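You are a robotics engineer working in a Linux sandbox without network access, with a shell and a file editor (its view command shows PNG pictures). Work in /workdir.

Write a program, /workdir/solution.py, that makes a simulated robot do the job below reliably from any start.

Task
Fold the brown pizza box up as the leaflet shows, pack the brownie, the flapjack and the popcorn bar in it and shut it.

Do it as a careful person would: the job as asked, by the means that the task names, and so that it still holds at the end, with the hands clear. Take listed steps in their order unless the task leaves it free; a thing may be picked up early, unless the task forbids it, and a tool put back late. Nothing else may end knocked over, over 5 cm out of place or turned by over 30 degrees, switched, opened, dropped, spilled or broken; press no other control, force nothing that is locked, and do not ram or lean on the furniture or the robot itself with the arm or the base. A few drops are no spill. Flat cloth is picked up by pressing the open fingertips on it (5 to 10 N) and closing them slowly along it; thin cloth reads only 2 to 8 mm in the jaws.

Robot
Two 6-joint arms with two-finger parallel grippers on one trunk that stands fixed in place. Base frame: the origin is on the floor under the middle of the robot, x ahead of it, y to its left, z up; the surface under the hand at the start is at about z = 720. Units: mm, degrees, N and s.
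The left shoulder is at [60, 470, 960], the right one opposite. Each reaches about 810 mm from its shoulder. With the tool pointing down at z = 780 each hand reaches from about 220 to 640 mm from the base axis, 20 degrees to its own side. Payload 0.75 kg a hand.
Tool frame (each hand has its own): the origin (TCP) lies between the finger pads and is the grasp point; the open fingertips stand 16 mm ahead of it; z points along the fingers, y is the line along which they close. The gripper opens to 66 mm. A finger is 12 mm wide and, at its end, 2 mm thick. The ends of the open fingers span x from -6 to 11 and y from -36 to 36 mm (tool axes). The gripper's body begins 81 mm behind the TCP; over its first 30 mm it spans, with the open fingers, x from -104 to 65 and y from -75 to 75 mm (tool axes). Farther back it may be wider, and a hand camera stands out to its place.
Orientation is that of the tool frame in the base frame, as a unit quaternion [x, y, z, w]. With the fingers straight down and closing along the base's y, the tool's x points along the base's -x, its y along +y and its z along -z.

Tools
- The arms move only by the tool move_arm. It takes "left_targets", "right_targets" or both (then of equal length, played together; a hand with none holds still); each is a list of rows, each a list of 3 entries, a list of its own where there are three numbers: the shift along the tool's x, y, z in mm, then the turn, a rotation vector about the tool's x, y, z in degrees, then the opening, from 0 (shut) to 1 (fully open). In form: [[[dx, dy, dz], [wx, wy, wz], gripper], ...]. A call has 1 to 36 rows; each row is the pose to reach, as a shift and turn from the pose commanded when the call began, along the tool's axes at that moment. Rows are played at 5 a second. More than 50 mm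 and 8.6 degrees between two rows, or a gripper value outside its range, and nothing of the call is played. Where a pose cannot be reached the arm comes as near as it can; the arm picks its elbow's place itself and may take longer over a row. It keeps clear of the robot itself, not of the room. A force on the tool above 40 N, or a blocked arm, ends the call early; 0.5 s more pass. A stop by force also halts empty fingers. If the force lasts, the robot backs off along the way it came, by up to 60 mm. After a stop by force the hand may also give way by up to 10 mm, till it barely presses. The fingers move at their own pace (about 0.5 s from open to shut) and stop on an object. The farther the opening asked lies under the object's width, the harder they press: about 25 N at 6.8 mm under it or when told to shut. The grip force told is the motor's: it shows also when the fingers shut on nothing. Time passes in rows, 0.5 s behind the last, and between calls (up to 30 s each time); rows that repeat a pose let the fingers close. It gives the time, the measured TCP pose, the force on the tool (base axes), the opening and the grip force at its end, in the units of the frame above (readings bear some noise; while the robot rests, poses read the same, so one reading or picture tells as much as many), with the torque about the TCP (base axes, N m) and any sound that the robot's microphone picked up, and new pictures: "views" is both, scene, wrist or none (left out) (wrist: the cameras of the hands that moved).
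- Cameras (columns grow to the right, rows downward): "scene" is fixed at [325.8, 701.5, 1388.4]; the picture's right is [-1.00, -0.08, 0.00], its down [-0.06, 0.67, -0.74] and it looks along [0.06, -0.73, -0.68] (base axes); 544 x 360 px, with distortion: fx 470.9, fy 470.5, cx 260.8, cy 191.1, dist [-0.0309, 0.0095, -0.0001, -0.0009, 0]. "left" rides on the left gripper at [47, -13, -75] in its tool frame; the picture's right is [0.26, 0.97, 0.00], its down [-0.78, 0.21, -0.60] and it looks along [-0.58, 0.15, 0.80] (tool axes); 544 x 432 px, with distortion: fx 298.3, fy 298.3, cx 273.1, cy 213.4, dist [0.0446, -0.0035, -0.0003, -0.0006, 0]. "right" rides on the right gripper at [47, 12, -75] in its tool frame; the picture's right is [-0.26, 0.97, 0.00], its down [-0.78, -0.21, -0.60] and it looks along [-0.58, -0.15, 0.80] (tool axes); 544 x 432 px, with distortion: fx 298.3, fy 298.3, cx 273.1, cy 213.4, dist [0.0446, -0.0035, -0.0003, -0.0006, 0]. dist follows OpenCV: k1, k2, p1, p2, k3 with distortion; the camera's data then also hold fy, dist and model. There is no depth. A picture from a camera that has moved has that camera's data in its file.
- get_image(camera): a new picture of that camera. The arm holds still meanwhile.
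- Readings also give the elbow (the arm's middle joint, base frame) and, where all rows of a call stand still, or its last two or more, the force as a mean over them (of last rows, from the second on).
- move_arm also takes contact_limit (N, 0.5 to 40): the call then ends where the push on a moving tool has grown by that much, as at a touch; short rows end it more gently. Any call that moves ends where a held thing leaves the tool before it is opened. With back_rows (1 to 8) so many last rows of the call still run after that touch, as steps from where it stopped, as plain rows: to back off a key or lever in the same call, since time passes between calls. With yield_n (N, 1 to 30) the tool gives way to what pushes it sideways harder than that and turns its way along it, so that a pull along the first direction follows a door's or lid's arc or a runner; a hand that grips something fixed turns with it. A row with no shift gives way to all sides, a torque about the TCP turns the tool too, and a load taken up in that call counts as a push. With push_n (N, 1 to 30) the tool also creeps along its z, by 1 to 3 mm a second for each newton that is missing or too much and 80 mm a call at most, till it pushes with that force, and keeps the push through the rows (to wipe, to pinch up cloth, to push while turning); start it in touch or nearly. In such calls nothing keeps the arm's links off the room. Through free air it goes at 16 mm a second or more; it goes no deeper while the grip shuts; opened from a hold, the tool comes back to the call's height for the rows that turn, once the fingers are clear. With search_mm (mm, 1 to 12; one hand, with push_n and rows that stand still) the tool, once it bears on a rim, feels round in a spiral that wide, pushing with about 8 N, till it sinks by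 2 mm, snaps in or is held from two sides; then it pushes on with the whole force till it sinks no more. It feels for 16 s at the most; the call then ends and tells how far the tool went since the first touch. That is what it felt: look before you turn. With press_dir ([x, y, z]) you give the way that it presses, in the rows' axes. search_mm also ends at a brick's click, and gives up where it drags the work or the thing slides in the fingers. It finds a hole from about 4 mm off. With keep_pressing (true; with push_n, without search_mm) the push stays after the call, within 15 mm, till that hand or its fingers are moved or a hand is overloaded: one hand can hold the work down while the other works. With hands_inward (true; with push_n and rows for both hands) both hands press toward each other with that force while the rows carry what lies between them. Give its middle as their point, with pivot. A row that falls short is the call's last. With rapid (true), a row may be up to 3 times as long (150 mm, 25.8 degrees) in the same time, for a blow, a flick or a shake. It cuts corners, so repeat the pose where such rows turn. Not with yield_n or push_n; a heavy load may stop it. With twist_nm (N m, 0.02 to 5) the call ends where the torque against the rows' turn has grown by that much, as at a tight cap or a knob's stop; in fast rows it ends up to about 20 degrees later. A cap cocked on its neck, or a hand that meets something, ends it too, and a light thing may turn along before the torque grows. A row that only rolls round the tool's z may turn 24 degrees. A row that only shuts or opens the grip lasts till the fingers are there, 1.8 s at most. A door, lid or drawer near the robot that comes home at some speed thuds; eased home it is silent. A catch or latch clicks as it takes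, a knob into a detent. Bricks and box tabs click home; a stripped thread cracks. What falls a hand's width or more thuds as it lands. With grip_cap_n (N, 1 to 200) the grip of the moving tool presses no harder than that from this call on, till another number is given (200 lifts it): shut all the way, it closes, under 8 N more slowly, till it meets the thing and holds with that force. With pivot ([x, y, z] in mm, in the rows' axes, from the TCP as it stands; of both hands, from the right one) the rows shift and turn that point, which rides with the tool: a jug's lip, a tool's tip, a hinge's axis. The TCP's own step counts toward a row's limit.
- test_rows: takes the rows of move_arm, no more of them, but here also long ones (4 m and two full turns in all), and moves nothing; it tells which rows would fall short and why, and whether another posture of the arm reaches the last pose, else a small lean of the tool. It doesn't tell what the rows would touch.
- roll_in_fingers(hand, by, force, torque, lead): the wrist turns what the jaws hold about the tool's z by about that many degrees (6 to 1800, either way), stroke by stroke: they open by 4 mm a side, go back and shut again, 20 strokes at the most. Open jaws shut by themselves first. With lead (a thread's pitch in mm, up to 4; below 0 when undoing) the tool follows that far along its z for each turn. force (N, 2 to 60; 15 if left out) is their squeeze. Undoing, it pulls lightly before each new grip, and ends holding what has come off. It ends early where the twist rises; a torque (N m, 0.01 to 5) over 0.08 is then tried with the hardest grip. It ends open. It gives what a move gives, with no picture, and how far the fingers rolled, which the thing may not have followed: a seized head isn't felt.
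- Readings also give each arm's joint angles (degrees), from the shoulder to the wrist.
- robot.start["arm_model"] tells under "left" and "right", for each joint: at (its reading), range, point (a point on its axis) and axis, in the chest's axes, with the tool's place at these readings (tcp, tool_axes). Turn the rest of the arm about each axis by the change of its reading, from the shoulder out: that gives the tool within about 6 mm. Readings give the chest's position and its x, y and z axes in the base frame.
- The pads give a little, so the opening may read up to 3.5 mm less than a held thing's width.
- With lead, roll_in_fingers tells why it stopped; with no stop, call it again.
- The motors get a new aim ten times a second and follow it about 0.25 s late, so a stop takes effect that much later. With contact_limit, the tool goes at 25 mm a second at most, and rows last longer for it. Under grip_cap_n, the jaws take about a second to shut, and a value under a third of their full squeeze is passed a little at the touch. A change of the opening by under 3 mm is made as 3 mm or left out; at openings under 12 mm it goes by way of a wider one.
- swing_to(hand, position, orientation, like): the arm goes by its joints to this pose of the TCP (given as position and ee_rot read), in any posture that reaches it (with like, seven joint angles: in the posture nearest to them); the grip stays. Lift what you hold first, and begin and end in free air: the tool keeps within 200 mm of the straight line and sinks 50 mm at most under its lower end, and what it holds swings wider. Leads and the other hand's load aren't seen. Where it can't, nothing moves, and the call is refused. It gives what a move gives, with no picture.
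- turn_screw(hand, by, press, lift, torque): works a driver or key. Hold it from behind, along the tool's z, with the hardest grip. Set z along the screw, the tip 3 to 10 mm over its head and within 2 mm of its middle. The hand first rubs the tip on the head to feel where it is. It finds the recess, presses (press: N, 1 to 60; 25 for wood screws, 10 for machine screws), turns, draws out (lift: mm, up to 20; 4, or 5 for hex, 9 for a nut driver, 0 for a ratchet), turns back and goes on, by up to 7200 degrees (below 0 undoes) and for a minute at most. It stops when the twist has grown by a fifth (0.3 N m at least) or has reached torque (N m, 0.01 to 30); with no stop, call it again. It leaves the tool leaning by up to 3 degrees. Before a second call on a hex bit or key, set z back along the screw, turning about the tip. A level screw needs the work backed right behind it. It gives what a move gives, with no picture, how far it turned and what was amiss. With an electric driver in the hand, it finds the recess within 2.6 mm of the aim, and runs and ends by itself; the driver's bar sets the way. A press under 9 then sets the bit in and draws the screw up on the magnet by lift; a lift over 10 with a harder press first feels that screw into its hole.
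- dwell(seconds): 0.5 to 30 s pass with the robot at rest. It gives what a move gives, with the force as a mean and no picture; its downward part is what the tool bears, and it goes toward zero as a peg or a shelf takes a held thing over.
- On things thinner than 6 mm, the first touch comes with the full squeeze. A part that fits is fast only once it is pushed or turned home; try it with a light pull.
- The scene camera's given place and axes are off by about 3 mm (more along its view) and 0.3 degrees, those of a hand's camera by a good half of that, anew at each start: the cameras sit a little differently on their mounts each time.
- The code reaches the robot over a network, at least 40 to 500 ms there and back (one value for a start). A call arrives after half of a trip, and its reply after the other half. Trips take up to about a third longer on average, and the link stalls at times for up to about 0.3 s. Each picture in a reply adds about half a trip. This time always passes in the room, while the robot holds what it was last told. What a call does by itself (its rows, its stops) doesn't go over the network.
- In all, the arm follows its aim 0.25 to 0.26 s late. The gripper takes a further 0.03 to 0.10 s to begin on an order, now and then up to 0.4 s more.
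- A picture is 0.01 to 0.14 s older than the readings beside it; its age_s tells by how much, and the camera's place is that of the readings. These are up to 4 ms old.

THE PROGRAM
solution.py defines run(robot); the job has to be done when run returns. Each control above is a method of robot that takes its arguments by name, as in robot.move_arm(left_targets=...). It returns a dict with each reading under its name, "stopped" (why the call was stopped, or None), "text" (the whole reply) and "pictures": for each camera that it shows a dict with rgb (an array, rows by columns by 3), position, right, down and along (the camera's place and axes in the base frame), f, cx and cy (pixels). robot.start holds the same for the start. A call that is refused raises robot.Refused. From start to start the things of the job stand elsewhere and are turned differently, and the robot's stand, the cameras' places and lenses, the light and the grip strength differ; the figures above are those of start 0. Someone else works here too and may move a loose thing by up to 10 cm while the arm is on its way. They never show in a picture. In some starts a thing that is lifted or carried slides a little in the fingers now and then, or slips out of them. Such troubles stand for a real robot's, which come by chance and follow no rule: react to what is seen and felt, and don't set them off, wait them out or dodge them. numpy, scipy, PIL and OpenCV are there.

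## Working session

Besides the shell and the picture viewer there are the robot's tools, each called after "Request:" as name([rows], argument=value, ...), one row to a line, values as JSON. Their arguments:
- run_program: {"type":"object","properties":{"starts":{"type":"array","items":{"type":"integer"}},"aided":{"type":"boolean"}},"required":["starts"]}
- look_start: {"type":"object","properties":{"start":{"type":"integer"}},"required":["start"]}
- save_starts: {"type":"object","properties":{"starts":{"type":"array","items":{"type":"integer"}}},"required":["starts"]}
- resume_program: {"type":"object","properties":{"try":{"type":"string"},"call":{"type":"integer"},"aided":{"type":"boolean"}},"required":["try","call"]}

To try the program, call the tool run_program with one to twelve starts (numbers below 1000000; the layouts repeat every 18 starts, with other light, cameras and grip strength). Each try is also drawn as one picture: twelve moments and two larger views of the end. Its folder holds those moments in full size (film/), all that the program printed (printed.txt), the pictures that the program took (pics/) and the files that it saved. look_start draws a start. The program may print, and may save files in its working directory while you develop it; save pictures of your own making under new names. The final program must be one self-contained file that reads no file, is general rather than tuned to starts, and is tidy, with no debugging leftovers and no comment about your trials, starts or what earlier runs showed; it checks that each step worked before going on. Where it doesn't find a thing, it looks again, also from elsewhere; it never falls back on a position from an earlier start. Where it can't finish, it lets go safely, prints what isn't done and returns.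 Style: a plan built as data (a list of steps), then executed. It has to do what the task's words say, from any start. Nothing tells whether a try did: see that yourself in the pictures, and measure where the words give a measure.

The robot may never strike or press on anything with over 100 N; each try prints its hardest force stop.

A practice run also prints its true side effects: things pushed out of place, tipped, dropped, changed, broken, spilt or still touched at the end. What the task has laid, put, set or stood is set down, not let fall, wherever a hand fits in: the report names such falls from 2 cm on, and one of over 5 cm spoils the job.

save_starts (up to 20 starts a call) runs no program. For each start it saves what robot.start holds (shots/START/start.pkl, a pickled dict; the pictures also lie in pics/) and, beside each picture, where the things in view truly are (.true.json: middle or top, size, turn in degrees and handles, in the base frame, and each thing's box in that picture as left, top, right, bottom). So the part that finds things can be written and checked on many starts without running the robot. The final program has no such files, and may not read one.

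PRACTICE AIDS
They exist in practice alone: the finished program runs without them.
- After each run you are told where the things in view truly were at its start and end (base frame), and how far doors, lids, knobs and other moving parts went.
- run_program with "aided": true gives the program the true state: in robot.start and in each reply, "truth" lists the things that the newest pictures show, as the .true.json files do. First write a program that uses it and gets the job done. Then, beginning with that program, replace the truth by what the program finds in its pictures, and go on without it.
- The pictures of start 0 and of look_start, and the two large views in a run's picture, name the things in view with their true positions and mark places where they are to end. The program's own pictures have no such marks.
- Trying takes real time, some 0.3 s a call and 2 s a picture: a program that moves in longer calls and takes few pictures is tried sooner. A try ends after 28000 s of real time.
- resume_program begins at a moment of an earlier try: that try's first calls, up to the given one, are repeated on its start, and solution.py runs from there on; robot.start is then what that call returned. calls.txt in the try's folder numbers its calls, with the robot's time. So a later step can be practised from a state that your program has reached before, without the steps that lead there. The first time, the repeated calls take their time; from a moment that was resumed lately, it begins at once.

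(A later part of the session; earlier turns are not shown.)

```bash
cd /workdir && cat src/p5_rig.py src/p6_plan.py && cat dev/pinch.py dev/loc.py dev/oracle.py dev/aided.py dev/mk.py
```

```text
# ---------------------------------------------------------- moving the arms

JOINT_FRICTION = np.radians([0.22, 0.65, 0.45, 0.15, 0.15, 0.35])
JOINT_STIFFNESS = vec(85, 360, 290, 85, 50, 10.4) * 1000
FRICTION_TORQUE = vec(0.6, 2.0, 2.8, 0, 0, 0) * 1000
MOST_ROWS, MOST_READ_FORCE = 36, 30.0


class Trouble(Exception):
    """A move or a step did not go as planned."""


class Pose:
    """A true pose of a tool, the opening of its jaws and the force that it is to exert."""

    def __init__(self, pos, rot, opening, push=(0, 0, 0)):
        self.pos, self.rot, self.opening, self.push = pos, rot, opening, np.asarray(push, float)

    @staticmethod
    def at(box, tip, rot, opening, push=(0, 0, 0)):
        """The pose with the point between the fingertips at `tip`; all is given in the box frame."""
        return Pose(box.to_base(tip - rot @ TIP), box.axes @ rot, opening, box.axes @ push)

    def but(self, shift=(0, 0, 0), opening=None, push=None):
        return Pose(self.pos + shift, self.rot, self.opening if opening is None else opening,
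                    self.push if push is None else push)

    def toward(self, other, share):
        return Pose(self.pos + share * (other.pos - self.pos), self.rot @ spin(share * rotvec(self.rot.T @ other.rot)),
                    self.opening + share * (other.opening - self.opening), self.push + share * (other.push - self.push))

    def rows_to(self, other, pace):
        angle = np.degrees(np.linalg.norm(rotvec(self.rot.T @ other.rot)))
        return int(max(np.linalg.norm(other.pos - self.pos) / pace, angle / min(2 + pace / 4, 6.5),
                       np.linalg.norm(other.push - self.push) / 5)) + 1


class Arm:
    """Turns true poses into commands, allowing for reading errors, friction and the joints' softness."""

    def __init__(self, hand, tracker, reply):
        self.hand, self.tracker, self.most_force = hand, tracker, MOST_READ_FORCE
        self.droop = np.radians([0, 1.0, 0, 0, 0.2, 0])
        self.restart(reply, FULL_OPEN)

    def measured(self, reply):
        true = self.tracker.true_joints(self.hand, read_joints(reply, self.hand))
        return Pose(*forward(self.hand, true), reply[self.hand + "_grip_width"])

    def restart(self, reply, opening):
        self.joints, self.sense = read_joints(reply, self.hand), np.zeros(6)
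        self.command = forward(self.hand, self.joints)
        self.pose = self.measured(reply).but(opening=opening)

    def stopped(self, reply):
        self.most_force = max(self.most_force - 2, 22)
        self.restart(reply, self.pose.opening)

    def readings_for(self, pose):
        return inverse(self.hand, pose.pos, pose.rot) - self.tracker.true_joints(self.hand, 0)

    def reaches(self, pose):
        return within_limits(self.readings_for(pose))

    def leeway(self, poses):
        """Degrees to the nearest limit of a joint along these poses."""
        pos, rot = np.array([pose.pos for pose in poses]), np.array([pose.rot for pose in poses])
        q = inverse(self.hand, pos.reshape(-1, 3), rot.reshape(-1, 3, 3)).reshape(*pos.shape[:-1], 6)
        q = np.unwrap(q - self.tracker.true_joints(self.hand, 0), axis=0)
        return np.degrees(np.minimum(q - JOINT_LOW, JOINT_HIGH - q).min((0, -1)))

    def swing(self, start, goal):
        """The way to the goal along which all joints turn evenly."""
        a, b = (inverse(self.hand, pose.pos, pose.rot) for pose in (start, goal))
        shares = np.linspace(0, 1, int(np.degrees(abs(b - a).max()) / 12) + 2)[1:]
        return [Pose(*forward(self.hand, a + share * (b - a)), goal.opening) for share in shares]

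    def rows(self, poses):
        start, axes = self.command
        rows = []
        for self.pose in poses:
            joints = self.readings_for(self.pose)
            self.sense = np.clip(self.sense + (joints - self.joints) / np.radians(0.15), -1, 1)
            self.joints = joints
            levers, push = jacobian(self.hand, joints, TIP)[:3].T, self.pose.push
            drag = np.linalg.pinv(levers) @ (self.sense * FRICTION_TORQUE)
            while np.linalg.norm(push + drag) > self.most_force and np.linalg.norm(push) > 10:
                push = 0.95 * push
            give = levers @ push / JOINT_STIFFNESS
            pos, rot = self.command = forward(self.hand, joints - self.droop + self.sense * JOINT_FRICTION + give)
            rows.append([((pos - start) @ axes).tolist(), np.degrees(rotvec(axes.T @ rot)).tolist(),
                         float(np.clip(self.pose.opening / FULL_OPEN, 0, 1))])
        return rows

    def learn(self, reply):
        """Called at rest in free air: what the joints still lack is asked for from now on."""
        self.droop += 0.8 * (read_joints(reply, self.hand) - self.joints)


class Rig:
    """Both arms and the cameras."""

    def __init__(self, robot):
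        self.robot, self.reply = robot, robot.start
        self.tracker = Tracker({hand: measure_mount(View(hand, robot.start)) for hand in HANDS})
        self.arms = {hand: Arm(hand, self.tracker, robot.start) for hand in HANDS}

    def measured(self, hand):
        return self.arms[hand].measured(self.reply)

    def move(self, paths, pace=30.0, hold=0, free=False, **options):
        """Plays a list of poses for each hand; the k-th poses of both are reached together."""
        poses = {hand: [self.arms[hand].pose] for hand in paths}
        for k in range(max(map(len, paths.values()))):
            legs = {hand: (poses[hand][-1], path[min(k, len(path) - 1)]) for hand, path in paths.items()}
            count = max(a.rows_to(b, pace) for a, b in legs.values())
            for hand, (a, b) in legs.items():
                poses[hand] += [a.toward(b, (i + 1) / count) for i in range(count)]
        poses = {hand: path[1:] + path[-1:] * hold for hand, path in poses.items()}
        for hand, path in poses.items():
            if not all(map(self.arms[hand].reaches, path)):
                raise Trouble(f"the {hand} arm does not reach")
        total = max(map(len, poses.values()))
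        for first in range(0, total, MOST_ROWS):
            targets = {hand + "_targets": self.arms[hand].rows(path[first:first + MOST_ROWS])
                       for hand, path in poses.items()}
            quiet = {"views": "none"} if first + MOST_ROWS < total else {}
            self.reply = self.robot.move_arm(**targets, **{**options, **quiet})
            if self.reply["stopped"] or "short" in self.reply["text"]:
                for hand in paths:
                    self.arms[hand].stopped(self.reply)
                raise Trouble(f"a move was cut short ({self.reply['stopped']})")
        if free:
            for hand in paths:
                if not self.arms[hand].pose.push.any():
                    self.arms[hand].learn(self.reply)

    def settle(self, hand):
        """Rows count from the last command, so this gives the arm one that is known exactly."""
        pos, rot = self.arms[hand].command
        self.reply = self.robot.swing_to(hand=hand, position=pos.tolist(),
                                         orientation=Rotation.from_matrix(rot).as_quat().tolist())

    def views(self, *cameras):
        """These cameras' pictures, from the last reply if it has them."""
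        replies = [self.reply if name in self.reply.get("pictures", {}) else self.robot.get_image(camera=name)
                   for name in cameras]
        return [self.tracker.prepare(View(name, {**self.reply, **reply})) for name, reply in zip(cameras, replies)]


# ------------------------------------------------- keeping clear of things

def fill(corners, step):
    """Points spread over a flat convex polygon and along its rim."""
    rim = np.vstack([np.linspace(a, b, int(np.linalg.norm(b - a) / step) + 1, endpoint=False)
                     for a, b in zip(corners, np.roll(corners, -1, 0))])
    middle = rim.mean(0)
    rings = int(np.linalg.norm(rim - middle, axis=1).min() / (1.5 * step))
    return np.vstack([rim] + [middle + (k + 0.5) / (rings + 0.5) * (rim[::2] - middle) for k in range(rings)])


def wires(shape, step=20.0):
    """Points along the lines that join a shape's corners."""
    return np.vstack([np.linspace(a, b, int(np.linalg.norm(b - a) / step) + 2)
                      for i, a in enumerate(shape) for b in shape[:i] if np.isclose(a, b).sum() == 2] + [shape])


PANEL_POINTS = [fill(panel.corners, 15) for panel in PANELS]
BODY_BLOCKS = np.array([(shape.min(0), shape.max(0)) for shape in hand_shapes(0)[2:]])
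BODY_POINTS = np.unique(np.vstack([wires(shape) for shape in hand_shapes(0)[2:]]), axis=0)
FINGER_FACES = np.unique(ConvexHull(finger_shape(1, 0)).equations.round(4), axis=0)
PLATFORM = fill(np.array([(x, y, 835) for x, y in ((130, -560), (190, -560), (190, 560), (130, 560))]), 18)


def box_points(box):
    return np.vstack([points @ rot.T + shift for points, rot, shift in zip(PANEL_POINTS, box.rots, box.shifts)])


def arm_points(hand, pose):
    _, _, joints, axes = chain(hand, inverse(hand, pose.pos, pose.rot))
    around = 40 * np.array([axes[1], np.cross(axes[1], axes[3])])
    forearm = np.linspace(joints[2], joints[3], 8)[:, None] + np.vstack([around, -around])
    local = np.vstack([BODY_POINTS, *hand_shapes(pose.opening)[:2]])
    return np.vstack([pose.pos + local @ pose.rot.T, *forearm])


def clearance(hand, pose, points, fingers=True):
    """The distance, up to 60 mm, between the points and the arm in this pose."""
    local = (points - pose.pos) @ pose.rot
    local = local[(abs(local - (-23, 0, -100)) < (150, 136, 176)).all(1)]
    outside = np.maximum(np.maximum(BODY_BLOCKS[:, :1] - local, local - BODY_BLOCKS[:, 1:]), 0)
    gap = np.sqrt((outside ** 2).sum(2).min(initial=3600))
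    if fingers:
        local[:, 1] = abs(local[:, 1]) - pose.opening / 2
        gap = (local @ FINGER_FACES[:, :3].T + FINGER_FACES[:, 3]).max(1).min(initial=gap)
    elbow, wrist = chain(hand, inverse(hand, pose.pos, pose.rot))[2][2:4]
    high = points[points[:, 2] > wrist[2] - 100] - wrist
    along = np.clip(high @ (elbow - wrist) / FOREARM ** 2, 0, 1)
    return (np.linalg.norm(high - along[:, None] * (elbow - wrist), axis=1) - 45).min(initial=gap)


def some(poses):
    return poses[:2] + poses[:1:-max(len(poses) // 7, 1)][::-1]


class Room:
    """What stands around the box: points to keep the arms from, and the table that it takes up."""

    def __init__(self, surfaces, last_y):
        self.points, self.last_y = np.vstack([PLATFORM, *surfaces]), last_y
        fence = np.linspace((0, last_y - 110, 0), (900, last_y - 110, 0), 90)
        self.taken = cKDTree(np.vstack([fence, *surfaces])[:, :2])

    def gaps(self, box, places):
        """How far the box would lie from other things in each of these places."""
        outline = np.vstack([box.corners(panel.name) for panel in PANELS])
        outline = fill(box.to_box(outline[ConvexHull(outline[:, :2]).vertices]), 20)
        points = np.array([(outline @ turn(Z, yaw).T)[:, :2] + (x, y) for x, y, yaw in places])
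        return self.taken.query(points, distance_upper_bound=30)[0].min(1)

    def ease(self, arm, poses, solid, card, other=(), least=-np.inf):
        """How freely the arm takes these poses; from 1 on it has all the room that it should have."""
        ease = arm.leeway(poses) / 6
        for pose in some(poses):
            if ease <= least:
                break
            ease = min(ease, clearance(arm.hand, pose, solid) / 10, (pose.pos[1] - self.last_y) / 10,
                       clearance(arm.hand, pose, card, fingers=False) / 6,
                       ((BODY_POINTS @ pose.rot[2]).min() + pose.pos[2] - TABLE_Z) / 10,
                       clearance(arm.hand, pose, other) / 30 if len(other) else ease)
        return ease


def raised(hand, pose, height):
    """The pose lifted to at least this height, and drawn in if that takes it beyond reach."""
    pose = pose.but(Z * max(TABLE_Z + height - pose.pos[2], 0), push=(0, 0, 0))
    while inverse(hand, pose.pos, pose.rot)[2] < JOINT_LOW[2] + np.radians(5):
        pose = pose.but(5 * unit(SHOULDER[hand] - pose.pos) * (1, 1, 0))
    return pose


def route(arm, goal, points):
    """A way through free air to the goal, or None."""
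    ends = np.array([arm.pose.pos, goal.pos])
    needed = np.array([clearance(arm.hand, pose, points) for pose in (arm.pose, goal)]) - 4
    for height in (0, 120, 180, 250, 330):
        start, end = raised(arm.hand, arm.pose, height), raised(arm.hand, goal, height)
        for stops in ([start, end], [start, parked(arm.hand), end]):
            way = [start] + [pose for a, b in zip(stops, stops[1:]) for pose in arm.swing(a, b)] + [goal]
            poses = (a.toward(b, share) for a, b in zip([arm.pose] + way, way)
                     for share in np.linspace(0, 1, a.rows_to(b, 25) + 1)[1:])
            if all(arm.reaches(pose) and clearance(arm.hand, pose, points)
                   > min(25, *(needed + 0.2 * np.maximum(np.linalg.norm(ends - pose.pos, axis=1) - 60, 0)))
                   for pose in poses):
                return way
    return None


def hand_rot(closing, lean=0.0, toward=0.0):
    """Fingers down and closing along one bearing, the hand then leaning toward another."""
    y = vec(cos(closing), sin(closing), 0)
    return turn(vec(-sin(toward), cos(toward), 0), lean) @ np.column_stack([np.cross(Z, y), y, -Z])


def parked(hand):
    if hand == "left":
        return Pose(vec(310, 300, 960), hand_rot(15), FULL_OPEN)
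    return Pose(vec(330, -480, 1000), hand_rot(165), FULL_OPEN)


import sys; ARG=sys.argv[1:]
exec(open('/workdir/dev/lock.py').read().split('def one(a)')[0])
CASES=[(['far side'],(370,-110,190)),(['far side'],(330,-100,160)),(['far side'],(410,-120,170)),(['near side'],(405,-70,180)),(['top','inner'],(365,-50,183)),(['near wing'],(400,-20,182)),(['far wing'],(370,-40,182)),(['flap'],(400,0,182))]
def one(a):
    P,c,seed=a; s=Sim(10+18*(seed*10+c)); s.last_y=-520; hinges,place=CASES[c]; put(s,place,{},.6)
    job=Job(s); job.sim=s; oracle_survey(job); m=Crease(hinges,89); m.__dict__.update(P); out=''; p0=s.box().state[:2]
    def each(i,T):
        b=s.box(); f=np.zeros(6); o={}
        for j,k in enumerate(s.d.contact):
            n=[s.m.geom(x).name for x in k.geom]
            if 'finger' in n[1]+n[0]: mujoco.mj_contactForce(s.m,s.d,j,f); F=f[:3]@k.frame.reshape(3,3)@b.axes; o[n[0]]=o.get(n[0],0)+vec(F@m.out,F@np.cross(Z,m.out),F[2])
        h=[*T][0]; p,R=forward(h,s.q(h)); z=[min((p+R@vec(x,sg*31,16.6))[2]-720 for x in(-1.5,9)) for sg in(-1,1)]
        if o and m.angle(b)<12: print(i,'z%.1f %.1f'%tuple(z),f'{m.angle(b):.1f} g{s.d.qpos[8*HANDS.index([*T][0])+6]*2000:.1f}',b.state[:3],*[f'{k}{v}' for k,v in o.items()])
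    if len(J)==1: s.each=each
    for k in range(int(os.environ.get('TRIES',1))):
        if not job.choose(m,job.box):
            try: job.attempt(m); out+='c'
            except Trouble: return out+'x'
        try: job.attempt(m)
        except Trouble as e: out+='!'; job.let_go(); job.look()
        out+=f'{m.angle(s.box()):.0f},'
        if m.done(job): break
    return out[:-1]+f'({np.linalg.norm(s.box().state[:2]-p0):.0f})'
Ps,Cs,Ss=eval(ARG[0]); J=list(product(Ps,Cs,Ss)); import multiprocessing as mp; one.__module__='__main__'; n=len(Cs)*len(Ss)
R=mp.Pool(2).map(one,J,1) if len(J)>1 else [one(J[0])]
for i in range(0,len(J),n): print(J[i][0],'\n  ',*R[i:i+n])
# local run: loc.py STARTS [from [to]] [-v] [-p]   (states are cached per step in /tmp/st)
import sys; ARG=sys.argv[1:]
exec(open('/workdir/dev/sim.py').read())
V='-v' in ARG; PIC='-p' in ARG; ARG=[a for a in ARG if a[0]!='-']; os.makedirs('/tmp/st',exist_ok=True); np.set_printoptions(precision=0)
ABB=lambda n:''.join(w[0] for w in n.split()).upper() if ' ' in n else n
def ANG(b,ref=None): return ' '.join(f"{ABB(p.name)}={b[p.name]:.0f}" for p in PANELS[1:] if abs(b[p.name]-(ref[p.name] if ref else 0))>1.5)
exec(open('/workdir/dev/oracle.py').read())
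def one(st):
    s=Sim(st); out=[]; ims=[]; a,b=int(ARG[1]) if len(ARG)>1 else 0,int(ARG[2]) if len(ARG)>2 else len(PLAN); s.last_y=box_points(s.box())[:,1].min()-10
    if a: s.load(pickle.load(open(f'/tmp/st/{st}_{a}','rb')))
    job=Job(s); job.sim=s; oracle_survey(job); mv=s.move_arm; ref=[s.box()]
    def move(**k):
        r=mv(**k)
        if V: print(f"   t{r['time']:.0f}",*[f"{h[0]}{len(k[h+'_targets'])} e{(job.rig.arms[h].measured(r).pos-job.rig.arms[h].pose.pos)@job.box.axes} F{r[h+'_wrist_force']@job.box.axes} g{r[h+'_grip_width']:.0f}/{r[h+'_gripper_force']:.0f}" for h in HANDS if h+'_targets' in k],s.box().state[:3],ANG(s.box(),ref[0]),r['stopped'] or '',r['text'][5:])
        if PIC: ims.append(s.draw(*eval(os.environ.get('EYE','()'))))
        return r
    def each(i,T):
        if (ANG(s.box(),ref[0]) or "ALL" in os.environ) and i%int(os.environ['EACH'])==0:
            print(f'      [{len(ims)}]',i,ANG(s.box(),ref[0]),*[f"F{s.force(h)@job.box.axes} g{s.d.qpos[8*HANDS.index(h)+6]*2000:.0f}" for h in T],s.box().state[:3])
            if PIC: ims.append(s.draw(*eval(os.environ.get('EYE','()'))))
    if 'EACH' in os.environ: s.each=each
    if 'TRIES' in os.environ:
        for _,m in PLAN: m.tries=int(os.environ['TRIES'])
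    s.move_arm=move; att=job.attempt
    def attempt(m):
        ref[0]=s.box(); s.hits={}; s.peak[:]=0; n=len(out)
        try: return att(m)
        except Trouble as e: out.append(f'!{e}'); raise (KeyError() if 'no room' in str(e) or sum(o[0]=='!' for o in out[-3:])==3 else e)
        finally:
            bad=[f'{k[0]}/{k[1]}:{f:.0f}' for k,f in s.hits.items() if f>.3 and not(('finger' in k[0] and k[1][:4] not in('left','righ')) or k[0]=='table' and 'finger' in k[1])]; s.hits={}
            if len(out)==n: out.append((f'drag{s.box().state[:3]}' if isinstance(m,Drag) else ANG(s.box(),ref[0]) or (str([s.box().to_box(p) for p,y in s.bars()]).replace('array','') if isinstance(m,Pack) else '-'))+(' HIT'+str(bad) if bad else ''))
            if V: print(out[-1])
    job.attempt=attempt; t0=time.time(); ok=True
    for i in range(a,b):
        try: ok=job.carry_out(PLAN[i][1])
        except (Trouble,KeyError) as e: ok=False
        if not ok: out.append(f'FAILED {i}'); break
        pickle.dump(s.save(),open(f'/tmp/st/{st}_{i+1}','wb'))
    if PIC: mont(eval('ims['+os.environ.get('SEL','-12:')+']'),'/workdir/tmp/a.png',4,1,list(map(str,range(20))))
    return f"{st}: {s.v['t']:.0f}s ({time.time()-t0:.0f}) "+', '.join(out)
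if 1:
    import multiprocessing as mp; sts=eval(ARG[0]); sts=[sts] if isinstance(sts,int) else list(sts); one.__module__='__main__'
    for r in (mp.Pool(2).imap(one,sts) if len(sts)>1 else map(one,sts)): print(r,flush=True)
def measure_mount(v): return None
class View:
    def __init__(s,*a): pass
def oracle_look(job,*a,**k):
    s=job.sim; b=s.box(); n=s.rng.normal(size=Box.SIZE)*np.r_[.7,.7,.15,(abs(b.state[3:])>3)*1.2]; job.rig.tracker.state[:Box.SIZE]=b.state+n
    job.bars={n:Bar(p-12*Z,y) for n,(p,y) in zip(BARN,s.bars())}
Job.look=oracle_look
def oracle_survey(job):
    s=job.sim; job.look()
    for h in HANDS: job.rig.tracker.state[Tracker.PART[h]]=s.rng.normal(size=6)*vec(.06,.04,.06,.15,.15,.3)
    for a in job.rig.arms.values(): a.droop*=0
    leaf=vec(*s.leaf[:2],720)+np.array([(-210,-96,0),(210,-96,0),(210,96,265),(-210,96,265)])@turn(Z,s.leaf[2]).T
    tray=vec(*s.tray[:2],720)+np.array([(-80,-110,0),(80,-110,0),(80,110,0),(-80,110,0)])@turn(Z,s.tray[2]).T
    job.room=Room([fill(leaf,15),fill(tray,12)],s.last_y)
_mv=Rig.move
def mv_logged(self,paths,*a,**k):
    try: return _mv(self,paths,*a,**k)
    except Trouble as e:
        if 'reach' in str(e): raise Trouble(str(e)+str([(i,np.degrees(self.arms[h].readings_for(p))) for h in paths for i,p in enumerate(paths[h]) if not self.arms[h].reaches(p)][:2]))
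        raise
Rig.move=mv_logged
def why(job,m,box,n=12):
    solid,card=job.obstacles(box,m.away>0)
    for hand,how in list(m.choices(box))[:n]:
        P=m.poses(box,*how); a=job.rig.arms[hand]; q=np.degrees([a.readings_for(p) for p in P]); d=np.minimum(q-np.degrees(JOINT_LOW),np.degrees(JOINT_HIGH)-q); H=m.holder(other_hand(hand)); h=H and job.choose(H,box,9,-9,np.vstack([arm_points(hand,p) for p in some(P)]))
        print(hand,[x for x in how if np.ndim(x)==0],f'lee {a.leeway(P):.0f} q{d.min(0).argmin()+1}@{d.min(1).argmin()}/{len(P)} solid {min(clearance(hand,p,solid) for p in some(P)):.0f} card {min(clearance(hand,p,card,False) for p in some(P)):.0f} table {min((BODY_POINTS@p.rot[2]).min()+p.pos[2]-720 for p in P):.0f} y {min(p.pos[1] for p in P)-job.room.last_y:.0f} hold',h and round(h.ease,2))

# ---- aided stand-ins for vision
def DUMP(**d):
    with open('looks.pkl','ab') as f: pickle.dump(d,f)
def aided_look(job,cameras,ranges,slid):
    rec,tr=job.rig.robot,job.rig.tracker; n0=rec.n; pri=tr.state.copy(),tr.spread.copy(); base=rec.last_full
    vs=job.rig.views(*cameras,*(['scene'] if ranges and SCENE else []))
    vs=[v for v in vs if v.name in HANDS]
    b=tr.box.folded(rec.ang); st=b.state.copy(); tru=rec.box+job.bias
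    if slid>5 and np.linalg.norm((st[:3]-tru)*(1,1,2))>2: st[:3]=tru
    tr.expect(Box(st),np.r_[min(slid,4),min(slid,4),min(slid,4)/4,[3*(p.name in ranges)+1*(abs(b[p.name])>1) for p in PANELS[1:]]]); tr.refine(vs)
    sup=tr.support(vs,tr.box); LOG('     ',EST(tr),'sup %.2f/%d'%(sup.mean(),len(sup)))
    if sup.mean()>.6: job.bias+=.4*(tr.box.state[:3]-rec.box-job.bias)
    DUMP(base=base,calls=list(range(n0+1,rec.n+1)),cameras=cameras,ranges=ranges,slid=slid,prior=pri,post=(tr.state.copy(),tr.spread.copy()),ang=dict(rec.ang),box=rec.box,mounts=tr.mounts,tag=Rec.tag,things=copy.deepcopy(rec.things),bias=job.bias.copy(),arms={h:(a.droop,a.most_force) for h,a in job.rig.arms.items()})
    tr.state[tr.BOX]=tr.box.folded(rec.ang).state
    for n in BAR_NAMES:
        if n in rec.things: t=rec.things[n]; job.bars[n]=Bar(vec(*t['centre'])-12*Z+np.r_[job.bias[:2],0],t['yaw'])
def aided_room(job,last_y):
    T=job.rig.robot.things; S=[]
    if 'leaflet' in T: t=T['leaflet']; S.append(fill(vec(*t['centre'][:2],720)+np.array([(-210,-96,0),(210,-96,0),(210,96,265),(-210,96,265)])@turn(Z,t['yaw']).T,15))
    t=T.get('small baking tray') or T['flapjack']; S.append(fill(vec(*t['centre'][:2],720)+np.array([(-80,-110,0),(80,-110,0),(80,110,0),(-80,110,0)])@turn(Z,t['yaw']).T,12))
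    job.room=Room(S,last_y); LOG('room',last_y,[(n,T[n]['centre'],T[n]['yaw']) for n in T if n[:4] in('leaf','smal')])
def aided_survey(job):
    rig=job.rig; tr=rig.tracker; job.bias=np.zeros(3)
    for h,p in(('left',vec(340,230,950)),('right',vec(330,-150,960))):
        a=rig.arms[h]; c=a.command=(p,hand_rot(90,15,0)); rig.settle(h); a.restart(rig.reply,66); a.command=c
    v,_=rig.views('right','left'); best=[]
    for c in blank_candidates(v):
        t=copy.deepcopy(tr); t.expect(Box(np.r_[c,np.zeros(14)]),[5,5,2]); t.refine([v],unknown_place=True); best.append((t.support([v],t.box).sum(),t))
    tr.__dict__.update(max(best,key=lambda b:b[0])[1].__dict__); LOG([b[0] for b in best],EST(tr))
    aided_room(job,box_points(job.box)[:,1].min()-10)
    for h,p,height,toward in(('right',(0,130,0),170,-60),('right',(0,40,0),130,80),('right',(-20,120,0),90,10),('left',(0,-90,0),160,-90),('left',(0,-110,0),110,-10),('left',(0,-120,0),80,-140)):
        if job.visit(h,job.box.to_base(p),height,toward): job.look([h],{},0.1)
Job.look=aided_look; SCENE=True
_attempt=Job.attempt
def attempt_logged(job,m):
    t=time.process_time(); n=job.rig.robot.n; before=dict(job.rig.robot.ang)
    if isinstance(m,Crease): m.OUTWARD=(0,.12)[int(time.time()*1e4)%2]; m.place=f'o{m.OUTWARD}t{m.tilts[0]}' if m.angle(job.box)<8 else ''
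    try: _attempt(job,m)
    except Trouble as e:
        OUT(n,'!',e)
        if 'no room' in str(e): raise KeyError('no room')
        raise
    r=job.rig.robot
    OUT(f'{n}-{r.n}',type(m).__name__,r.box,' '.join(f'{ABB(k)}={a:.0f}' for k,a in r.ang.items() if abs(a-before.get(k,0))>1.5),getattr(m,'place',''),[job.box.to_box(b.origin).round().tolist() for b in job.bars.values()] if isinstance(m,Pack) else '')
Job.attempt=attempt_logged
def OUT(*a):
    LOG('==',*a)
    with open('out.txt','a') as f: print(*a,file=f)
LAY=[(369,-119,195),(275,-86,198),(298,-31,176),(330,-104,158),(357,-246,194),(291,-183,200),(306,-83,207),(298,31,148),(327,-141,154),(382,-154,170),(418,-117,167),(345,-84,170),(366,-72,198),(370,-101,181),(326,-134,191),(306,-102,187),(494,-207,172),(374,-255,196)]; BY={}; WATCHES={}; GOON=()
def run(robot):
    rec=Rec(robot); job=Job(rec); rec.rig=job.rig; Rec.tag='survey'
    if RESUME:
        d=pickle.loads(RESUME); tr=job.rig.tracker; tr.state,tr.spread=d['post']; tr.mounts=d['mounts']; job.bias=d['bias']; rec.things={**d['things'],**rec.things}; rec.ang={**d['ang'],**rec.ang}; rec.box=d['box']
        for h,a in job.rig.arms.items(): a.restart(robot.start,66); a.droop=d['arms'][h][0]; a.rows([a.pose]); job.rig.settle(h)
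        aided_room(job,d['last_y']); job.look(HANDS,{},20)
    else: aided_survey(job)
    lay=int(np.argmin([np.linalg.norm(rec.box-l) for l in LAY])) if not RESUME else -1
    for i in BY.get(lay,range(*STEPS)):
        globals()['WATCH']=WATCHES.get(i)
        Rec.tag=f's{i}'; OUT(f'STEP {i} at call {rec.n} t{job.rig.reply["time"]:.0f}')
        if not job.carry_out(PLAN[i][1]): OUT('FAILED',i); print('FAILED',i)
        else: continue
        if i not in GOON: break
# mk.py aided FROM TO [RUN CALL]  : builds solution.py
import sys,glob,pickle,os
A=sys.argv[1:]; src=''.join(open(f).read() for f in sorted(glob.glob('/workdir/src/p*.py'))); res=None; extra=''
if len(A)>3:
    exec(open('/workdir/tmp/base.py').read()); d=rundir(A[3]); L=[l for l in loadall(d+'/looks.pkl') if l['base']<=int(A[4])][-1]
    L['last_y']=float([l for l in open(d+'/log.txt') if l.startswith('room')][0].split()[1]); L.pop('prior'); res=pickle.dumps(L); print('resume from look at',L['base'],L['tag'])
    extra='_V=View\nclass View(_V):\n    def __init__(s,n,r):\n        if n in r.get("pictures",{}): _V.__init__(s,n,r)\ndef measure_mount(v): pass\n'
src+=f'\nRESUME={res!r}\nSTEPS=({A[1]},{A[2]})\n'+extra+''.join(open(f'/workdir/dev/{n}.py').read() for n in('hook',A[0],'tail'))
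src+='\n'+os.environ.get('X','')+'\n'
open('/workdir/solution.py','w').write(src); compile(src,'s','exec')
```

```bash
cd /workdir && cat src/p2_box.py src/p4b_things.py dev/sim.py
```

```text
# ----------------------------------------------------------- the box's shape
# Box frame: origin on the table under the middle of the bottom, u across the
# box, v toward the lid, z up. "near" is the side at +u, "far" the one at -u.

CARD = 3.0
SIDE_U, EAR_V, WALL_V, WALL = 86.5, 88.2, 91.6, 49.2
LID_V, FLAP_V, WING_U = 140.9, 313.8, 82.5


def mirrored(half):
    return half + [(-u, v) for u, v in half[::-1]]


def panel_table():
    """Name, parent and outline of each panel; the outline's last side is its hinge."""
    rows = [
        ("bottom", None, mirrored([(SIDE_U, -WALL_V), (SIDE_U, WALL_V)])),
        ("front", "bottom", mirrored([(SIDE_U, -WALL_V), (SIDE_U, -140.6)])),
        ("top", "front", mirrored([(83.0, -140.6), (83.0, -147.5)])),
        ("inner", "top", mirrored([(82.5, -147.5), (82.5, -192.7)])),
        ("back", "bottom", mirrored([(SIDE_U, WALL_V), (SIDE_U, LID_V)])),
        ("lid", "back", mirrored([(WING_U, LID_V), (WING_U, FLAP_V)])),
        ("flap", "lid", mirrored([(76.0, FLAP_V), (66.0, 352.5)])),
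    ]
    for side, sign in (("near", 1), ("far", -1)):
        for name, parent, outline in (
                (" side", "bottom", [(SIDE_U, -EAR_V), (135.7, -EAR_V), (135.7, EAR_V), (SIDE_U, EAR_V)]),
                (" front ear", side + " side", [(88.8, -EAR_V), (88.8, -147), (123, -147), (134, -127), (134, -EAR_V)]),
                (" back ear", side + " side", [(88.8, EAR_V), (88.8, 143.6), (123, 143.6), (134, 124), (134, EAR_V)]),
                (" wing", "lid", [(WING_U, 145), (100, 157), (112, 172), (121, 191), (121, 296), (WING_U, 310)])):
            rows.append((side + name, parent, [(sign * u, v) for u, v in outline]))
    return rows


class Panel:
    def __init__(self, name, parent, outline):
        self.name, self.parent = name, parent
        self.corners = np.array([(u, v, CARD / 2) for u, v in outline])
        outward = unit(np.cross(np.roll(self.corners, -1, 0) - self.corners, Z))
        self.outward = outward * np.sign(outward[0] @ (self.corners[0] - self.corners.mean(0)))
        self.axis = np.cross(Z, self.outward[-1])


PANELS = [Panel(*row) for row in panel_table()]
INDEX = {panel.name: i for i, panel in enumerate(PANELS)}
PARENT = np.array([INDEX.get(panel.parent, 0) for panel in PANELS])
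CARRIES = np.linalg.matrix_power(np.eye(len(PANELS)) + np.eye(len(PANELS))[PARENT].T, 3) > 0
SLOTS = [((sign * 30, v), (sign * 66, v), out) for sign in (1, -1) for v, out in ((-87.0, Y), (-82.2, -Y))]


class Box:
    """The box's place (x, y, yaw) followed by the angle of each hinge."""
    SIZE = 2 + len(PANELS)

    def __init__(self, state):
        self.state = np.array(state, float)
        self.yaw = self.state[2]
        self.origin, self.axes = vec(*self.state[:2], TABLE_Z), turn(Z, self.yaw)
        rots, shifts = [self.axes], [self.origin]
        for panel, parent, angle in zip(PANELS[1:], PARENT[1:], self.state[3:]):
            rots.append(rots[parent] @ turn(panel.axis, angle))
            shifts.append(shifts[parent] + (rots[parent] - rots[-1]) @ panel.corners[0])
        self.rots, self.shifts = np.array(rots), np.array(shifts)

    def __getitem__(self, name):
        return self.state[2 + INDEX[name]]

    def folded(self, angles):
        state = self.state.copy()
        for name, angle in angles.items():
            state[2 + INDEX[name]] = angle
        return Box(state)

    def to_base(self, point):
        return self.origin + np.asarray(point, float) @ self.axes.T

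    def to_box(self, point):
        return (point - self.origin) @ self.axes

    def on_panel(self, name, u, v, above=0.0):
        """Where the blank's point (u, v) now lies, in the box frame."""
        i = INDEX[name]
        return self.to_box(self.rots[i] @ vec(u, v, CARD / 2 + above) + self.shifts[i])

    def corners(self, name):
        i = INDEX[name]
        return PANELS[i].corners @ self.rots[i].T + self.shifts[i]

    def hides(self, eye, points):
        """Which of the points lie behind a panel, seen from the eye."""
        hidden = np.zeros(len(points), bool)
        distance = np.linalg.norm(points - eye, axis=1)
        for panel, rot, shift in zip(PANELS, self.rots, self.shifts):
            start, ends = (eye - shift) @ rot, (points - shift) @ rot
            share = (CARD / 2 - start[2]) / (ends[:, 2] - start[2] + 1e-9)
            hits = start + share[:, None] * (ends - start)
            inside = (((hits[:, None] - panel.corners) * panel.outward).sum(2) < 1.0).all(1)
            hidden |= inside & (share > 0) & ((1 - share) * distance > 0) & (abs(ends[:, 2] - CARD / 2) > CARD)
        return hidden


class Strokes:
    """The box's cut edges and creases, divided into short straight strokes."""
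    LENGTH, SAMPLES = 17.0, 9

    def __init__(self):
        sides = [(0, vec(*a, CARD / 2), vec(*b, CARD / 2), out, False) for a, b, out in SLOTS]
        for i, panel in enumerate(PANELS):
            children = [child for child in PANELS if child.parent == panel.name]
            for k, (a, b, out) in enumerate(zip(panel.corners, np.roll(panel.corners, -1, 0), panel.outward)):
                if not any(child.outward[-1] @ out < -0.999 for child in children):
                    sides.append((i, a, b, out, k == len(panel.corners) - 1))
        rows = []
        for i, a, b, out, crease in sides:
            count = round(np.linalg.norm(b - a) / self.LENGTH)
            for k in range(count):
                shares = (k + np.linspace(0.08, 0.92, self.SAMPLES)) / count
                rows.append((i, a + shares[:, None] * (b - a), out, crease))
        self.panel, self.points, self.outward, self.crease = map(np.array, zip(*rows))

    def seen_from(self, box, eye):
        """Both rims of each stroke in its panel's frame, and which strokes show as dark lines."""
        sight = np.einsum("nij,ni->nj", box.rots[self.panel], eye - box.shifts[self.panel]) - self.points.mean(1)
        face = np.sign(sight[:, 2])
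        cut_shows = ((sight * self.outward).sum(1) > 0) & ~self.crease
        bend = np.r_[0, box.state[3:]][self.panel]
        inset = np.where(self.crease & (face > 0), np.tan(np.radians(np.clip(bend, 0, 120)) / 2), 0)
        upper = self.points + (CARD / 2 * (face[:, None] * Z - inset[:, None] * self.outward))[:, None]
        lower = upper - (CARD * face * cut_shows)[:, None, None] * Z
        return np.stack([upper, lower], 1), self.crease & (abs(bend) < 25)

    def place(self, box, rims, chosen):
        panel = self.panel[chosen]
        return np.einsum("nij,nabj->nabi", box.rots[panel], rims[chosen]) + box.shifts[panel][:, None, None]


STROKES = Strokes()


# ------------------------------------------ the bars, the tray, the leaflet

BAR = vec(118, 38, 24)
BAR_NAMES = ("brownie", "flapjack", "popcorn bar")


class Bar:
    """A bar's frame: the origin in the middle of its foot, the first axis along it."""

    def __init__(self, origin, yaw):
        self.origin, self.yaw, self.axes = origin, yaw, turn(Z, yaw)
        self.corners = self.to_base(block((-0.5, 0.5), (-0.5, 0.5), (0, 1)) * BAR)
        self.top = self.corners[[1, 3, 7, 5]]

    def to_base(self, point):
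        return self.origin + np.asarray(point, float) @ self.axes.T


# local MuJoCo stand-in for the robot; vision is replaced by an oracle
import sys,os,glob,pickle,json,time,mujoco,copy
__name__='sim'; exec(open('/workdir/tmp/lay.py').read())
def S(v,k=1e-3): return ' '.join('%.6g'%(x*k) for x in np.ravel(v))
LEAF={0:(692,-143,-100)}
BARN=('brownie','flapjack','popcorn bar')
class Sim:
    class Refused(Exception): pass
    def __init__(s,start,catch=True):
        s.rng=g=np.random.default_rng(start); T=layout(start%18); place=flat_truth(T.values()); s.catch=catch
        flat=Box(np.r_[place,np.zeros(14)]); far=max(flat.corners(p.name)[:,0].max() for p in PANELS)
        s.leaf=vec(*T['leaflet']['centre'][:2],T['leaflet']['yaw']) if 'leaflet' in T else vec(*LEAF.get(start%18,(max(far+110,place[0]+310),place[1],-90)))
        tray=T.get('small baking tray',T['flapjack']); s.tray=vec(*tray['centre'][:2],tray['yaw'])
        s.k=g.uniform(.5,.7)/176; mu=g.uniform(.4,.55); asset=''
        def panel(p,org):
            nonlocal asset; c=np.where(np.isclose(abs(p.corners),88.8),np.sign(p.corners)*90.6,p.corners); n=p.name; own=c[0] if p.parent else vec(0,0,0); area=cv2.contourArea(c[:,:2].astype('f4'))
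            if len(c)==4 and n!='flap': geom=f'type="box" pos="{S(c.mean(0)-own)}" size="{S(np.ptp(c,axis=0)/2+1.5*Z)}"'
            else: asset+=f'<mesh name="{n}" vertex="{S(np.vstack([c-own+1.5*Z,c-own-1.5*Z]))}"/>'; geom=f'type="mesh" mesh="{n}"'
            head=f'pos="{S(own-org)}"><joint name="{n}" axis="{S(p.axis,1)}" range="{-.8 if "ear" in n else -.035} 3.05" armature="4e-5" damping="0.004"/>' if p.parent else f'pos="{S([*place[:2],720])}" euler="0 0 {np.radians(place[2])}"><freejoint name="box"/>'
            return f'<body name="{n}" {head}<geom name="{n}" {geom} mass="{area*5e-7}" friction=".6"/>'+''.join(panel(q,own) for q in PANELS if q.parent==n)+'</body>'
        box=panel(PANELS[0],0); arms=act=eq=''; s.K={}
        for sg in(1,-1): asset+=f'<mesh name="f{sg}" vertex="{S(finger_shape(sg,0)+np.outer(finger_shape(sg,0)[:,2]>0,.6*Z))}"/>'
        for b,h in enumerate(HANDS):
            K=s.K[h]=vec(75,330,270,70,50,10.4)*g.uniform(.85,1.15,6); fr=vec(.36,3.5,2.3,.15,.13,.06)*g.uniform(.7,1.25,6); ct=f'contype="{2<<b}" conaffinity="{1+(4>>b)}"'
            J=lambda i,ax:f'<joint name="{h}{i}" axis="{S(ax,1)}" armature="{[.1,.4,.4,.05,.05,.02][i]}" damping="{[7,22,18,4,4,.8][i]}" frictionloss="{fr[i]}" solimpfriction=".999 .9999 .001" solreffriction=".004 1"/>'
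            M=lambda p,m:f'<inertial pos="{S(p)}" mass="{m}" diaginertia=".003 .003 .003"/>'
            hand=''.join(f'<geom name="{h} {n}" type="box" pos="{S(c.mean(0)+HAND_LENGTH*Z)}" size="{S(np.ptp(c,axis=0)/2)}" {ct}/>' for n,c in zip(('rail','body','d405','cam'),hand_shapes(0)[2:]))
            hand+=''.join(f'<body pos="{S(HAND_LENGTH*Z)}" gravcomp="1"><joint name="{h}f{sg}" type="slide" axis="0 {sg} 0" range="0 .033" armature=".25" damping="60" frictionloss=".4"/><geom name="{h} finger{sg}" type="mesh" mesh="f{sg}" mass=".05" priority="1" friction="{g.uniform(.72,.85)} .003" condim="4" {ct}/></body>' for sg in(1,-1))
            arms+=f'<body pos="{S(SHOULDER[h])}" gravcomp="1">{J(0,Z)}{J(1,Y)}{M(200*Z,.8)}<body pos="{S(UPPER_ARM)}" gravcomp="1">{J(2,Y)}{M(150*Z,.7)}<geom name="{h} arm" type="capsule" fromto="0 0 0 0 0 .3" size=".035" {ct}/><body pos="0 0 .3" gravcomp="1">{J(3,Z)}{J(4,Y)}{J(5,Z)}{M(80*Z,.6)}{hand}</body></body></body>'
            act+=''.join(f'<position joint="{h}{i}" kp="{K[i]}"/>' for i in range(6))+f'<position joint="{h}f1" kp="14800" forcerange="-50 50"/>'; eq+=f'<joint joint1="{h}f1" joint2="{h}f-1" solref=".004 1" solimp=".99 .999 .001"/>'
        asset+=f'<mesh name="leaf" vertex="{S([(x,y,z) for x in(-210,210) for y,z in((-96,0),(96,0),(96,265))])}"/>'
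        bars=''.join(f'<body name="{n}" pos="{S(T[n]["centre"])}" euler="0 0 {np.radians(T[n]["yaw"])}"><freejoint/><geom name="{n}" type="box" size=".059 .019 .012" mass=".07"/></body>' for n in BARN if n in T)
        s.m=m=mujoco.MjModel.from_xml_string(f'''<mujoco><compiler angle="radian"/><option timestep=".002" cone="elliptic" impratio="30" integrator="implicitfast"><flag multiccd="enable"/></option>
<default><geom friction="{mu}" solref=".004 1" solimp=".99 .999 .001"/></default><asset>{asset}</asset><worldbody><geom name="table" priority="1" type="plane" pos="0 0 .72" size="2 2 1"/>
<geom name="platform" type="box" pos="0 0 .8" size=".185 .6 .025"/><geom name="leaflet" type="mesh" mesh="leaf" pos="{S([*s.leaf[:2],720])}" euler="0 0 {np.radians(s.leaf[2])}"/>
<geom name="tray" type="box" pos="{S([*s.tray[:2],722])}" euler="0 0 {np.radians(s.tray[2])}" size=".08 .11 .002"/>{arms}{box}{bars}</worldbody><actuator>{act}</actuator><equality>{eq}</equality></mujoco>''')
        s.d=d=mujoco.MjData(m); st=pickle.load(open(f'/workdir/shots/{start%18}/start.pkl','rb'))
        s.adr=np.array([m.joint(p.name).qposadr[0] for p in PANELS[1:]]); s.jid=np.array([m.joint(p.name).id for p in PANELS[1:]])
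        s.k0=m.jnt_stiffness[s.jid]=np.array([s.k*np.linalg.norm(p.corners[0]-p.corners[-1]) for p in PANELS[1:]])
        s.v=dict(rest=np.zeros(14),top=np.zeros(14),lock=np.zeros(14,bool),cmd={},cap={h:25 for h in HANDS},g={h:66. for h in HANDS},aim={},t=0.)
        for b,h in enumerate(HANDS):
            q=read_joints(st,h); d.qpos[8*b:8*b+8]=[*q,.033,.033]; d.ctrl[7*b:7*b+7]=[*q,.033]; s.v['cmd'][h]=forward(h,q); s.v['aim'][h]=q
        mujoco.mj_forward(m,d); s.hits={}; s.peak=np.zeros(14); s.sound=''; s.start=s.reply()
    def each(s,i,T): pass
    def save(s): return copy.deepcopy((s.d.qpos,s.d.qvel,s.d.ctrl,s.v))
    def load(s,x): s.d.qpos[:],s.d.qvel[:],s.d.ctrl[:],s.v=copy.deepcopy(x); s.tick(); s.start=s.reply()
    def q(s,h): b=8*HANDS.index(h); return s.d.qpos[b:b+6].copy()
    def box(s):
        b=s.d.body('bottom'); R=b.xmat.reshape(3,3); return Box(np.r_[b.xpos[:2]*1000,np.degrees(np.arctan2(R[1,0],R[0,0]))%360,np.degrees(s.d.qpos[s.adr])])
    def bars(s): return [(s.d.body(n).xpos*1000,np.degrees(np.arctan2(*s.d.body(n).xmat[[3,0]]))) for n in BARN if mujoco.mj_name2id(s.m,1,n)>0]
    def force(s,h):
        b=7*HANDS.index(h); fr=np.zeros(s.m.nv); k=s.d.efc_type==1; fr[s.d.efc_id[k]]=s.d.efc_force[k]
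        return -np.linalg.pinv(jacobian(h,s.q(h))[:3].T/1000)@(s.d.actuator_force[b:b+6]-(s.m.dof_damping*s.d.qvel)[b//7*8:][:6]+fr[b//7*8:][:6]*vec(0,.42,0,0,0,0))
    def tick(s):
        v,m,d=s.v,s.m,s.d; th=np.degrees(d.qpos[s.adr]); r=v['rest']; s.peak=np.maximum(s.peak,th)
        r[:]=np.maximum(r,np.minimum(.6*(th-14),1e9)); v['top']=np.maximum(v['top'],r); r[:]=np.minimum(r,th+14+.3*r); r+=np.maximum(.6*th-r,0)*(th>8)*.02/20
        for ids,on in(([0,1,2],th[0]>82 and th[:3].sum()>264),([3,4],s.catch and th[3:5].sum()>176 and th[3]>80)):
            if on and not v['lock'][ids[0]]: v['lock'][ids]=True; s.sound='sound: a click'
        m.jnt_stiffness[s.jid]=s.k0*np.where(v['lock'],2,(14+.1*abs(r))/(14+.667*abs(r)))
        m.qpos_spring[s.adr]=np.radians(np.where(v['lock'],90+0*th,r))
        for b,h in enumerate(HANDS):
            c=d.ctrl[7*b:7*b+7]; c[:6]+=(v['aim'][h]-c[:6])*.12; rate=.02*(.066 if v['cap'][h]>=25 or v['g'][h]/2000>c[6] else .033)
            c[6]+=np.clip((v['g'][h] if v['g'][h]>0 else -6.8)/2000-c[6],-rate,rate); c[6]=max(c[6],d.qpos[8*b+6]-.004); m.actuator_forcerange[7*b+6,0]=-2*min(v['cap'][h],25)
        mujoco.mj_step(m,d,10); v['t']+=.02
    def note(s):
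        f=np.zeros(6)
        for i,(a,b) in enumerate(s.d.contact.geom):
            if max(s.m.geom_contype[a],s.m.geom_contype[b])>1 or 0<min(a,b)<4 and s.m.geom(max(a,b)).name not in BARN:
                mujoco.mj_contactForce(s.m,s.d,i,f); k=tuple(s.m.geom(x).name for x in sorted((a,b))); s.hits[k]=max(s.hits.get(k,0),f[0])
    def wait(s,t):
        for i in range(round(t/.02)): s.tick()
        s.note()
    def reply(s,stopped=None):
        r=dict(time=s.v['t'],stopped=stopped,text='time\n'+s.sound,pictures={}); s.sound=''
        for b,h in enumerate(HANDS):
            q=s.q(h); p,R=forward(h,q)
            r.update({h+'_position':p,h+'_ee_rot':Rotation.from_matrix(R).as_quat(),h+'_joint angles':np.insert(np.degrees(q)*JOINT_SIGNS[h],2,0),h+'_wrist_force':s.force(h),h+'_torque':np.zeros(3),h+'_grip_width':round(max(s.d.qpos[8*b+6]*2000,0),1),h+'_gripper_force':round(abs(s.d.actuator_force[7*b+6])/2,1)})
        return r
    def get_image(s,camera): s.wait(.3); return dict(pictures={})
    def swing_to(s,hand,position,orientation):
        c=s.v['cmd'][hand]=vec(*position),Rotation.from_quat(orientation).as_matrix(); a,b=s.v['aim'][hand],inverse(hand,*c)
        for x in np.linspace(0,1,20): s.v['aim'][hand]=a+x*(b-a); s.wait(.1)
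        s.wait(.5); return s.reply()
    def dwell(s,seconds): s.wait(seconds); return s.reply()
    def move_arm(s,views=None,grip_cap_n=None,**k):
        T={h:k.pop(h+'_targets') for h in HANDS if h+'_targets' in k}; assert not k,k; v=s.v; s.wait(.3); c0=dict(v['cmd']); stop=None
        for h,R in T.items():
            if grip_cap_n: v['cap'][h]=grip_cap_n
            for a,b in zip([[[0,0,0],[0,0,0],0]]+R,R):
                if not(len(R)<=36 and np.linalg.norm(np.subtract(a[0],b[0]))<50 and np.degrees(np.linalg.norm(rotvec(spin(np.radians(a[1])).T@spin(np.radians(b[1])))))<8.6): raise s.Refused(f'row too long {a} {b}')
        for i in range(len(R)):
            a=dict(v['aim'])
            for h in T: p,w,g=T[h][i]; v['cmd'][h]=c0[h][0]+c0[h][1]@p,c0[h][1]@spin(np.radians(w)); v['g'][h]=66*g
            b={h:inverse(h,*v['cmd'][h]) for h in T}
            for j in range(10):
                for h in T: v['aim'][h]=a[h]+(b[h]-a[h])*(j+1)/10
                s.tick()
            if all(abs(a[h]-b[h]).max()<1e-9 for h in T):
                for j in range(80):
                    if all(abs(s.d.qpos[8*HANDS.index(h)+6]*2000-v['g'][h])<3.5 for h in T): break
                    s.tick()
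            s.note(); s.each(i,T)
            if max(np.linalg.norm(s.force(h)) for h in T)>40:
                stop='force'
                for h in T: v['aim'][h]=s.q(h); v['cmd'][h]=forward(h,s.q(h))
                break
        s.wait(.5); return s.reply(stop)
    def draw(s,eye=(330,0,130),at=(0,0,40),f=330,size=(400,300)):
        from scipy.spatial import ConvexHull
        B=s.box(); eye,at=B.to_base(eye),B.to_base(at); z=unit(at-eye); x=unit(np.cross(z,Z)); A=np.c_[x,np.cross(z,x),z]; m,d=s.m,s.d; F=[]
        for i in range(2,m.ngeom):
            if m.geom_type[i]==7: k=m.geom_dataid[i]; V=m.mesh_vert[m.mesh_vertadr[k]:][:m.mesh_vertnum[k]]
            elif m.geom_type[i]==6: V=block(*[(-a,a) for a in m.geom_size[i]])
            else: continue
            F.append((((d.geom_xpos[i]+V@d.geom_xmat[i].reshape(3,3).T)*1000-eye)@A,{2:(200,120,90),4:(90,170,90)}.get(m.geom_contype[i],(110,160,220) if i>3 else(200,200,200))))
        im=np.full((size[1],size[0],3),255,'uint8'); D=np.full(im.shape[:2],1e9); yy,xx=np.mgrid[:size[1],:size[0]]; ray=np.dstack([(xx-size[0]/2)/f,(yy-size[1]/2)/f,np.ones_like(xx)])
        for V,col in F:
            if V[:,2].min()<20: continue
            H=ConvexHull(V); P=V[:,:2]/V[:,2:]*f+vec(*size)/2
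            for t,e in zip(H.simplices,H.equations):
                if e[3]<=0: continue
                k=np.nonzero(cv2.fillConvexPoly(np.zeros(D.shape,'uint8'),P[t].round().astype('i4'),1)); dep=np.clip(-e[3]/(ray[k]@e[:3]),V[t,2].min(),V[t,2].max()); o=dep<D[k]; k=k[0][o],k[1][o]; D[k]=dep[o]; im[k]=vec(*col)*(.72+.28*(A@e[:3])@unit(vec(-.3,.5,1)))
        return im
```

```bash
cd /workdir && export OMP_NUM_THREADS=1 && time python3 dev/pinch.py '[[dict(INWARD=9,CAPS=(6,6)),dict(INWARD=7,CAPS=(6,6)),dict(INWARD=7,CAPS=(6,8)),dict(INWARD=9,CAPS=(6,8)),dict(INWARD=5,CAPS=(6,8),DRAG=4),dict(INWARD=9,CAPS=(5,5))],range(8),range(2)]'
```

```text
{'INWARD': 9, 'CAPS': (6, 6)} 
   21(5) 18(5) 19(0) 20(1) 18(8) 20(2) 19(2) 18(4) 8(2) 8(9) 0(2) 23(1) 21(5) 24(3) 20(8) 2(13)
{'INWARD': 7, 'CAPS': (6, 6)} 
   21(3) 19(3) 19(1) 20(1) 19(5) 20(2) 19(0) 19(1) 11(1) 11(4) 23(1) 24(1) 22(3) 25(2) 22(2) 23(0)
{'INWARD': 7, 'CAPS': (6, 8)} 
   21(4) 19(7) 19(1) 20(1) 17(8) 20(1) 19(0) 18(2) 10(1) 10(3) 22(2) 23(1) 22(4) 24(4) 22(2) 23(0)
{'INWARD': 9, 'CAPS': (6, 8)} 
   21(5) 18(5) 19(1) 20(1) 17(6) 20(2) 19(1) 18(2) 6(4) -0(8) 0(4) 23(1) 20(7) 22(5) 20(8) 2(14)
{'INWARD': 5, 'CAPS': (6, 8), 'DRAG': 4} 
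   21(3) 17(8) 19(0) 20(1) 14(12) 20(1) 19(2) 19(4) 11(1) 3(4) 15(1) 24(1) !19(5) !25(2) 23(2) 23(0)
{'INWARD': 9, 'CAPS': (5, 5)} 
   21(5) 19(5) 19(0) 20(1) 19(8) 20(2) 19(2) 18(4) 0(6) 8(8) 0(0) 23(2) 22(4) 24(3) 22(6) 0(16)
real	2m27.560s
user	4m48.631s
sys	0m0.166s
```

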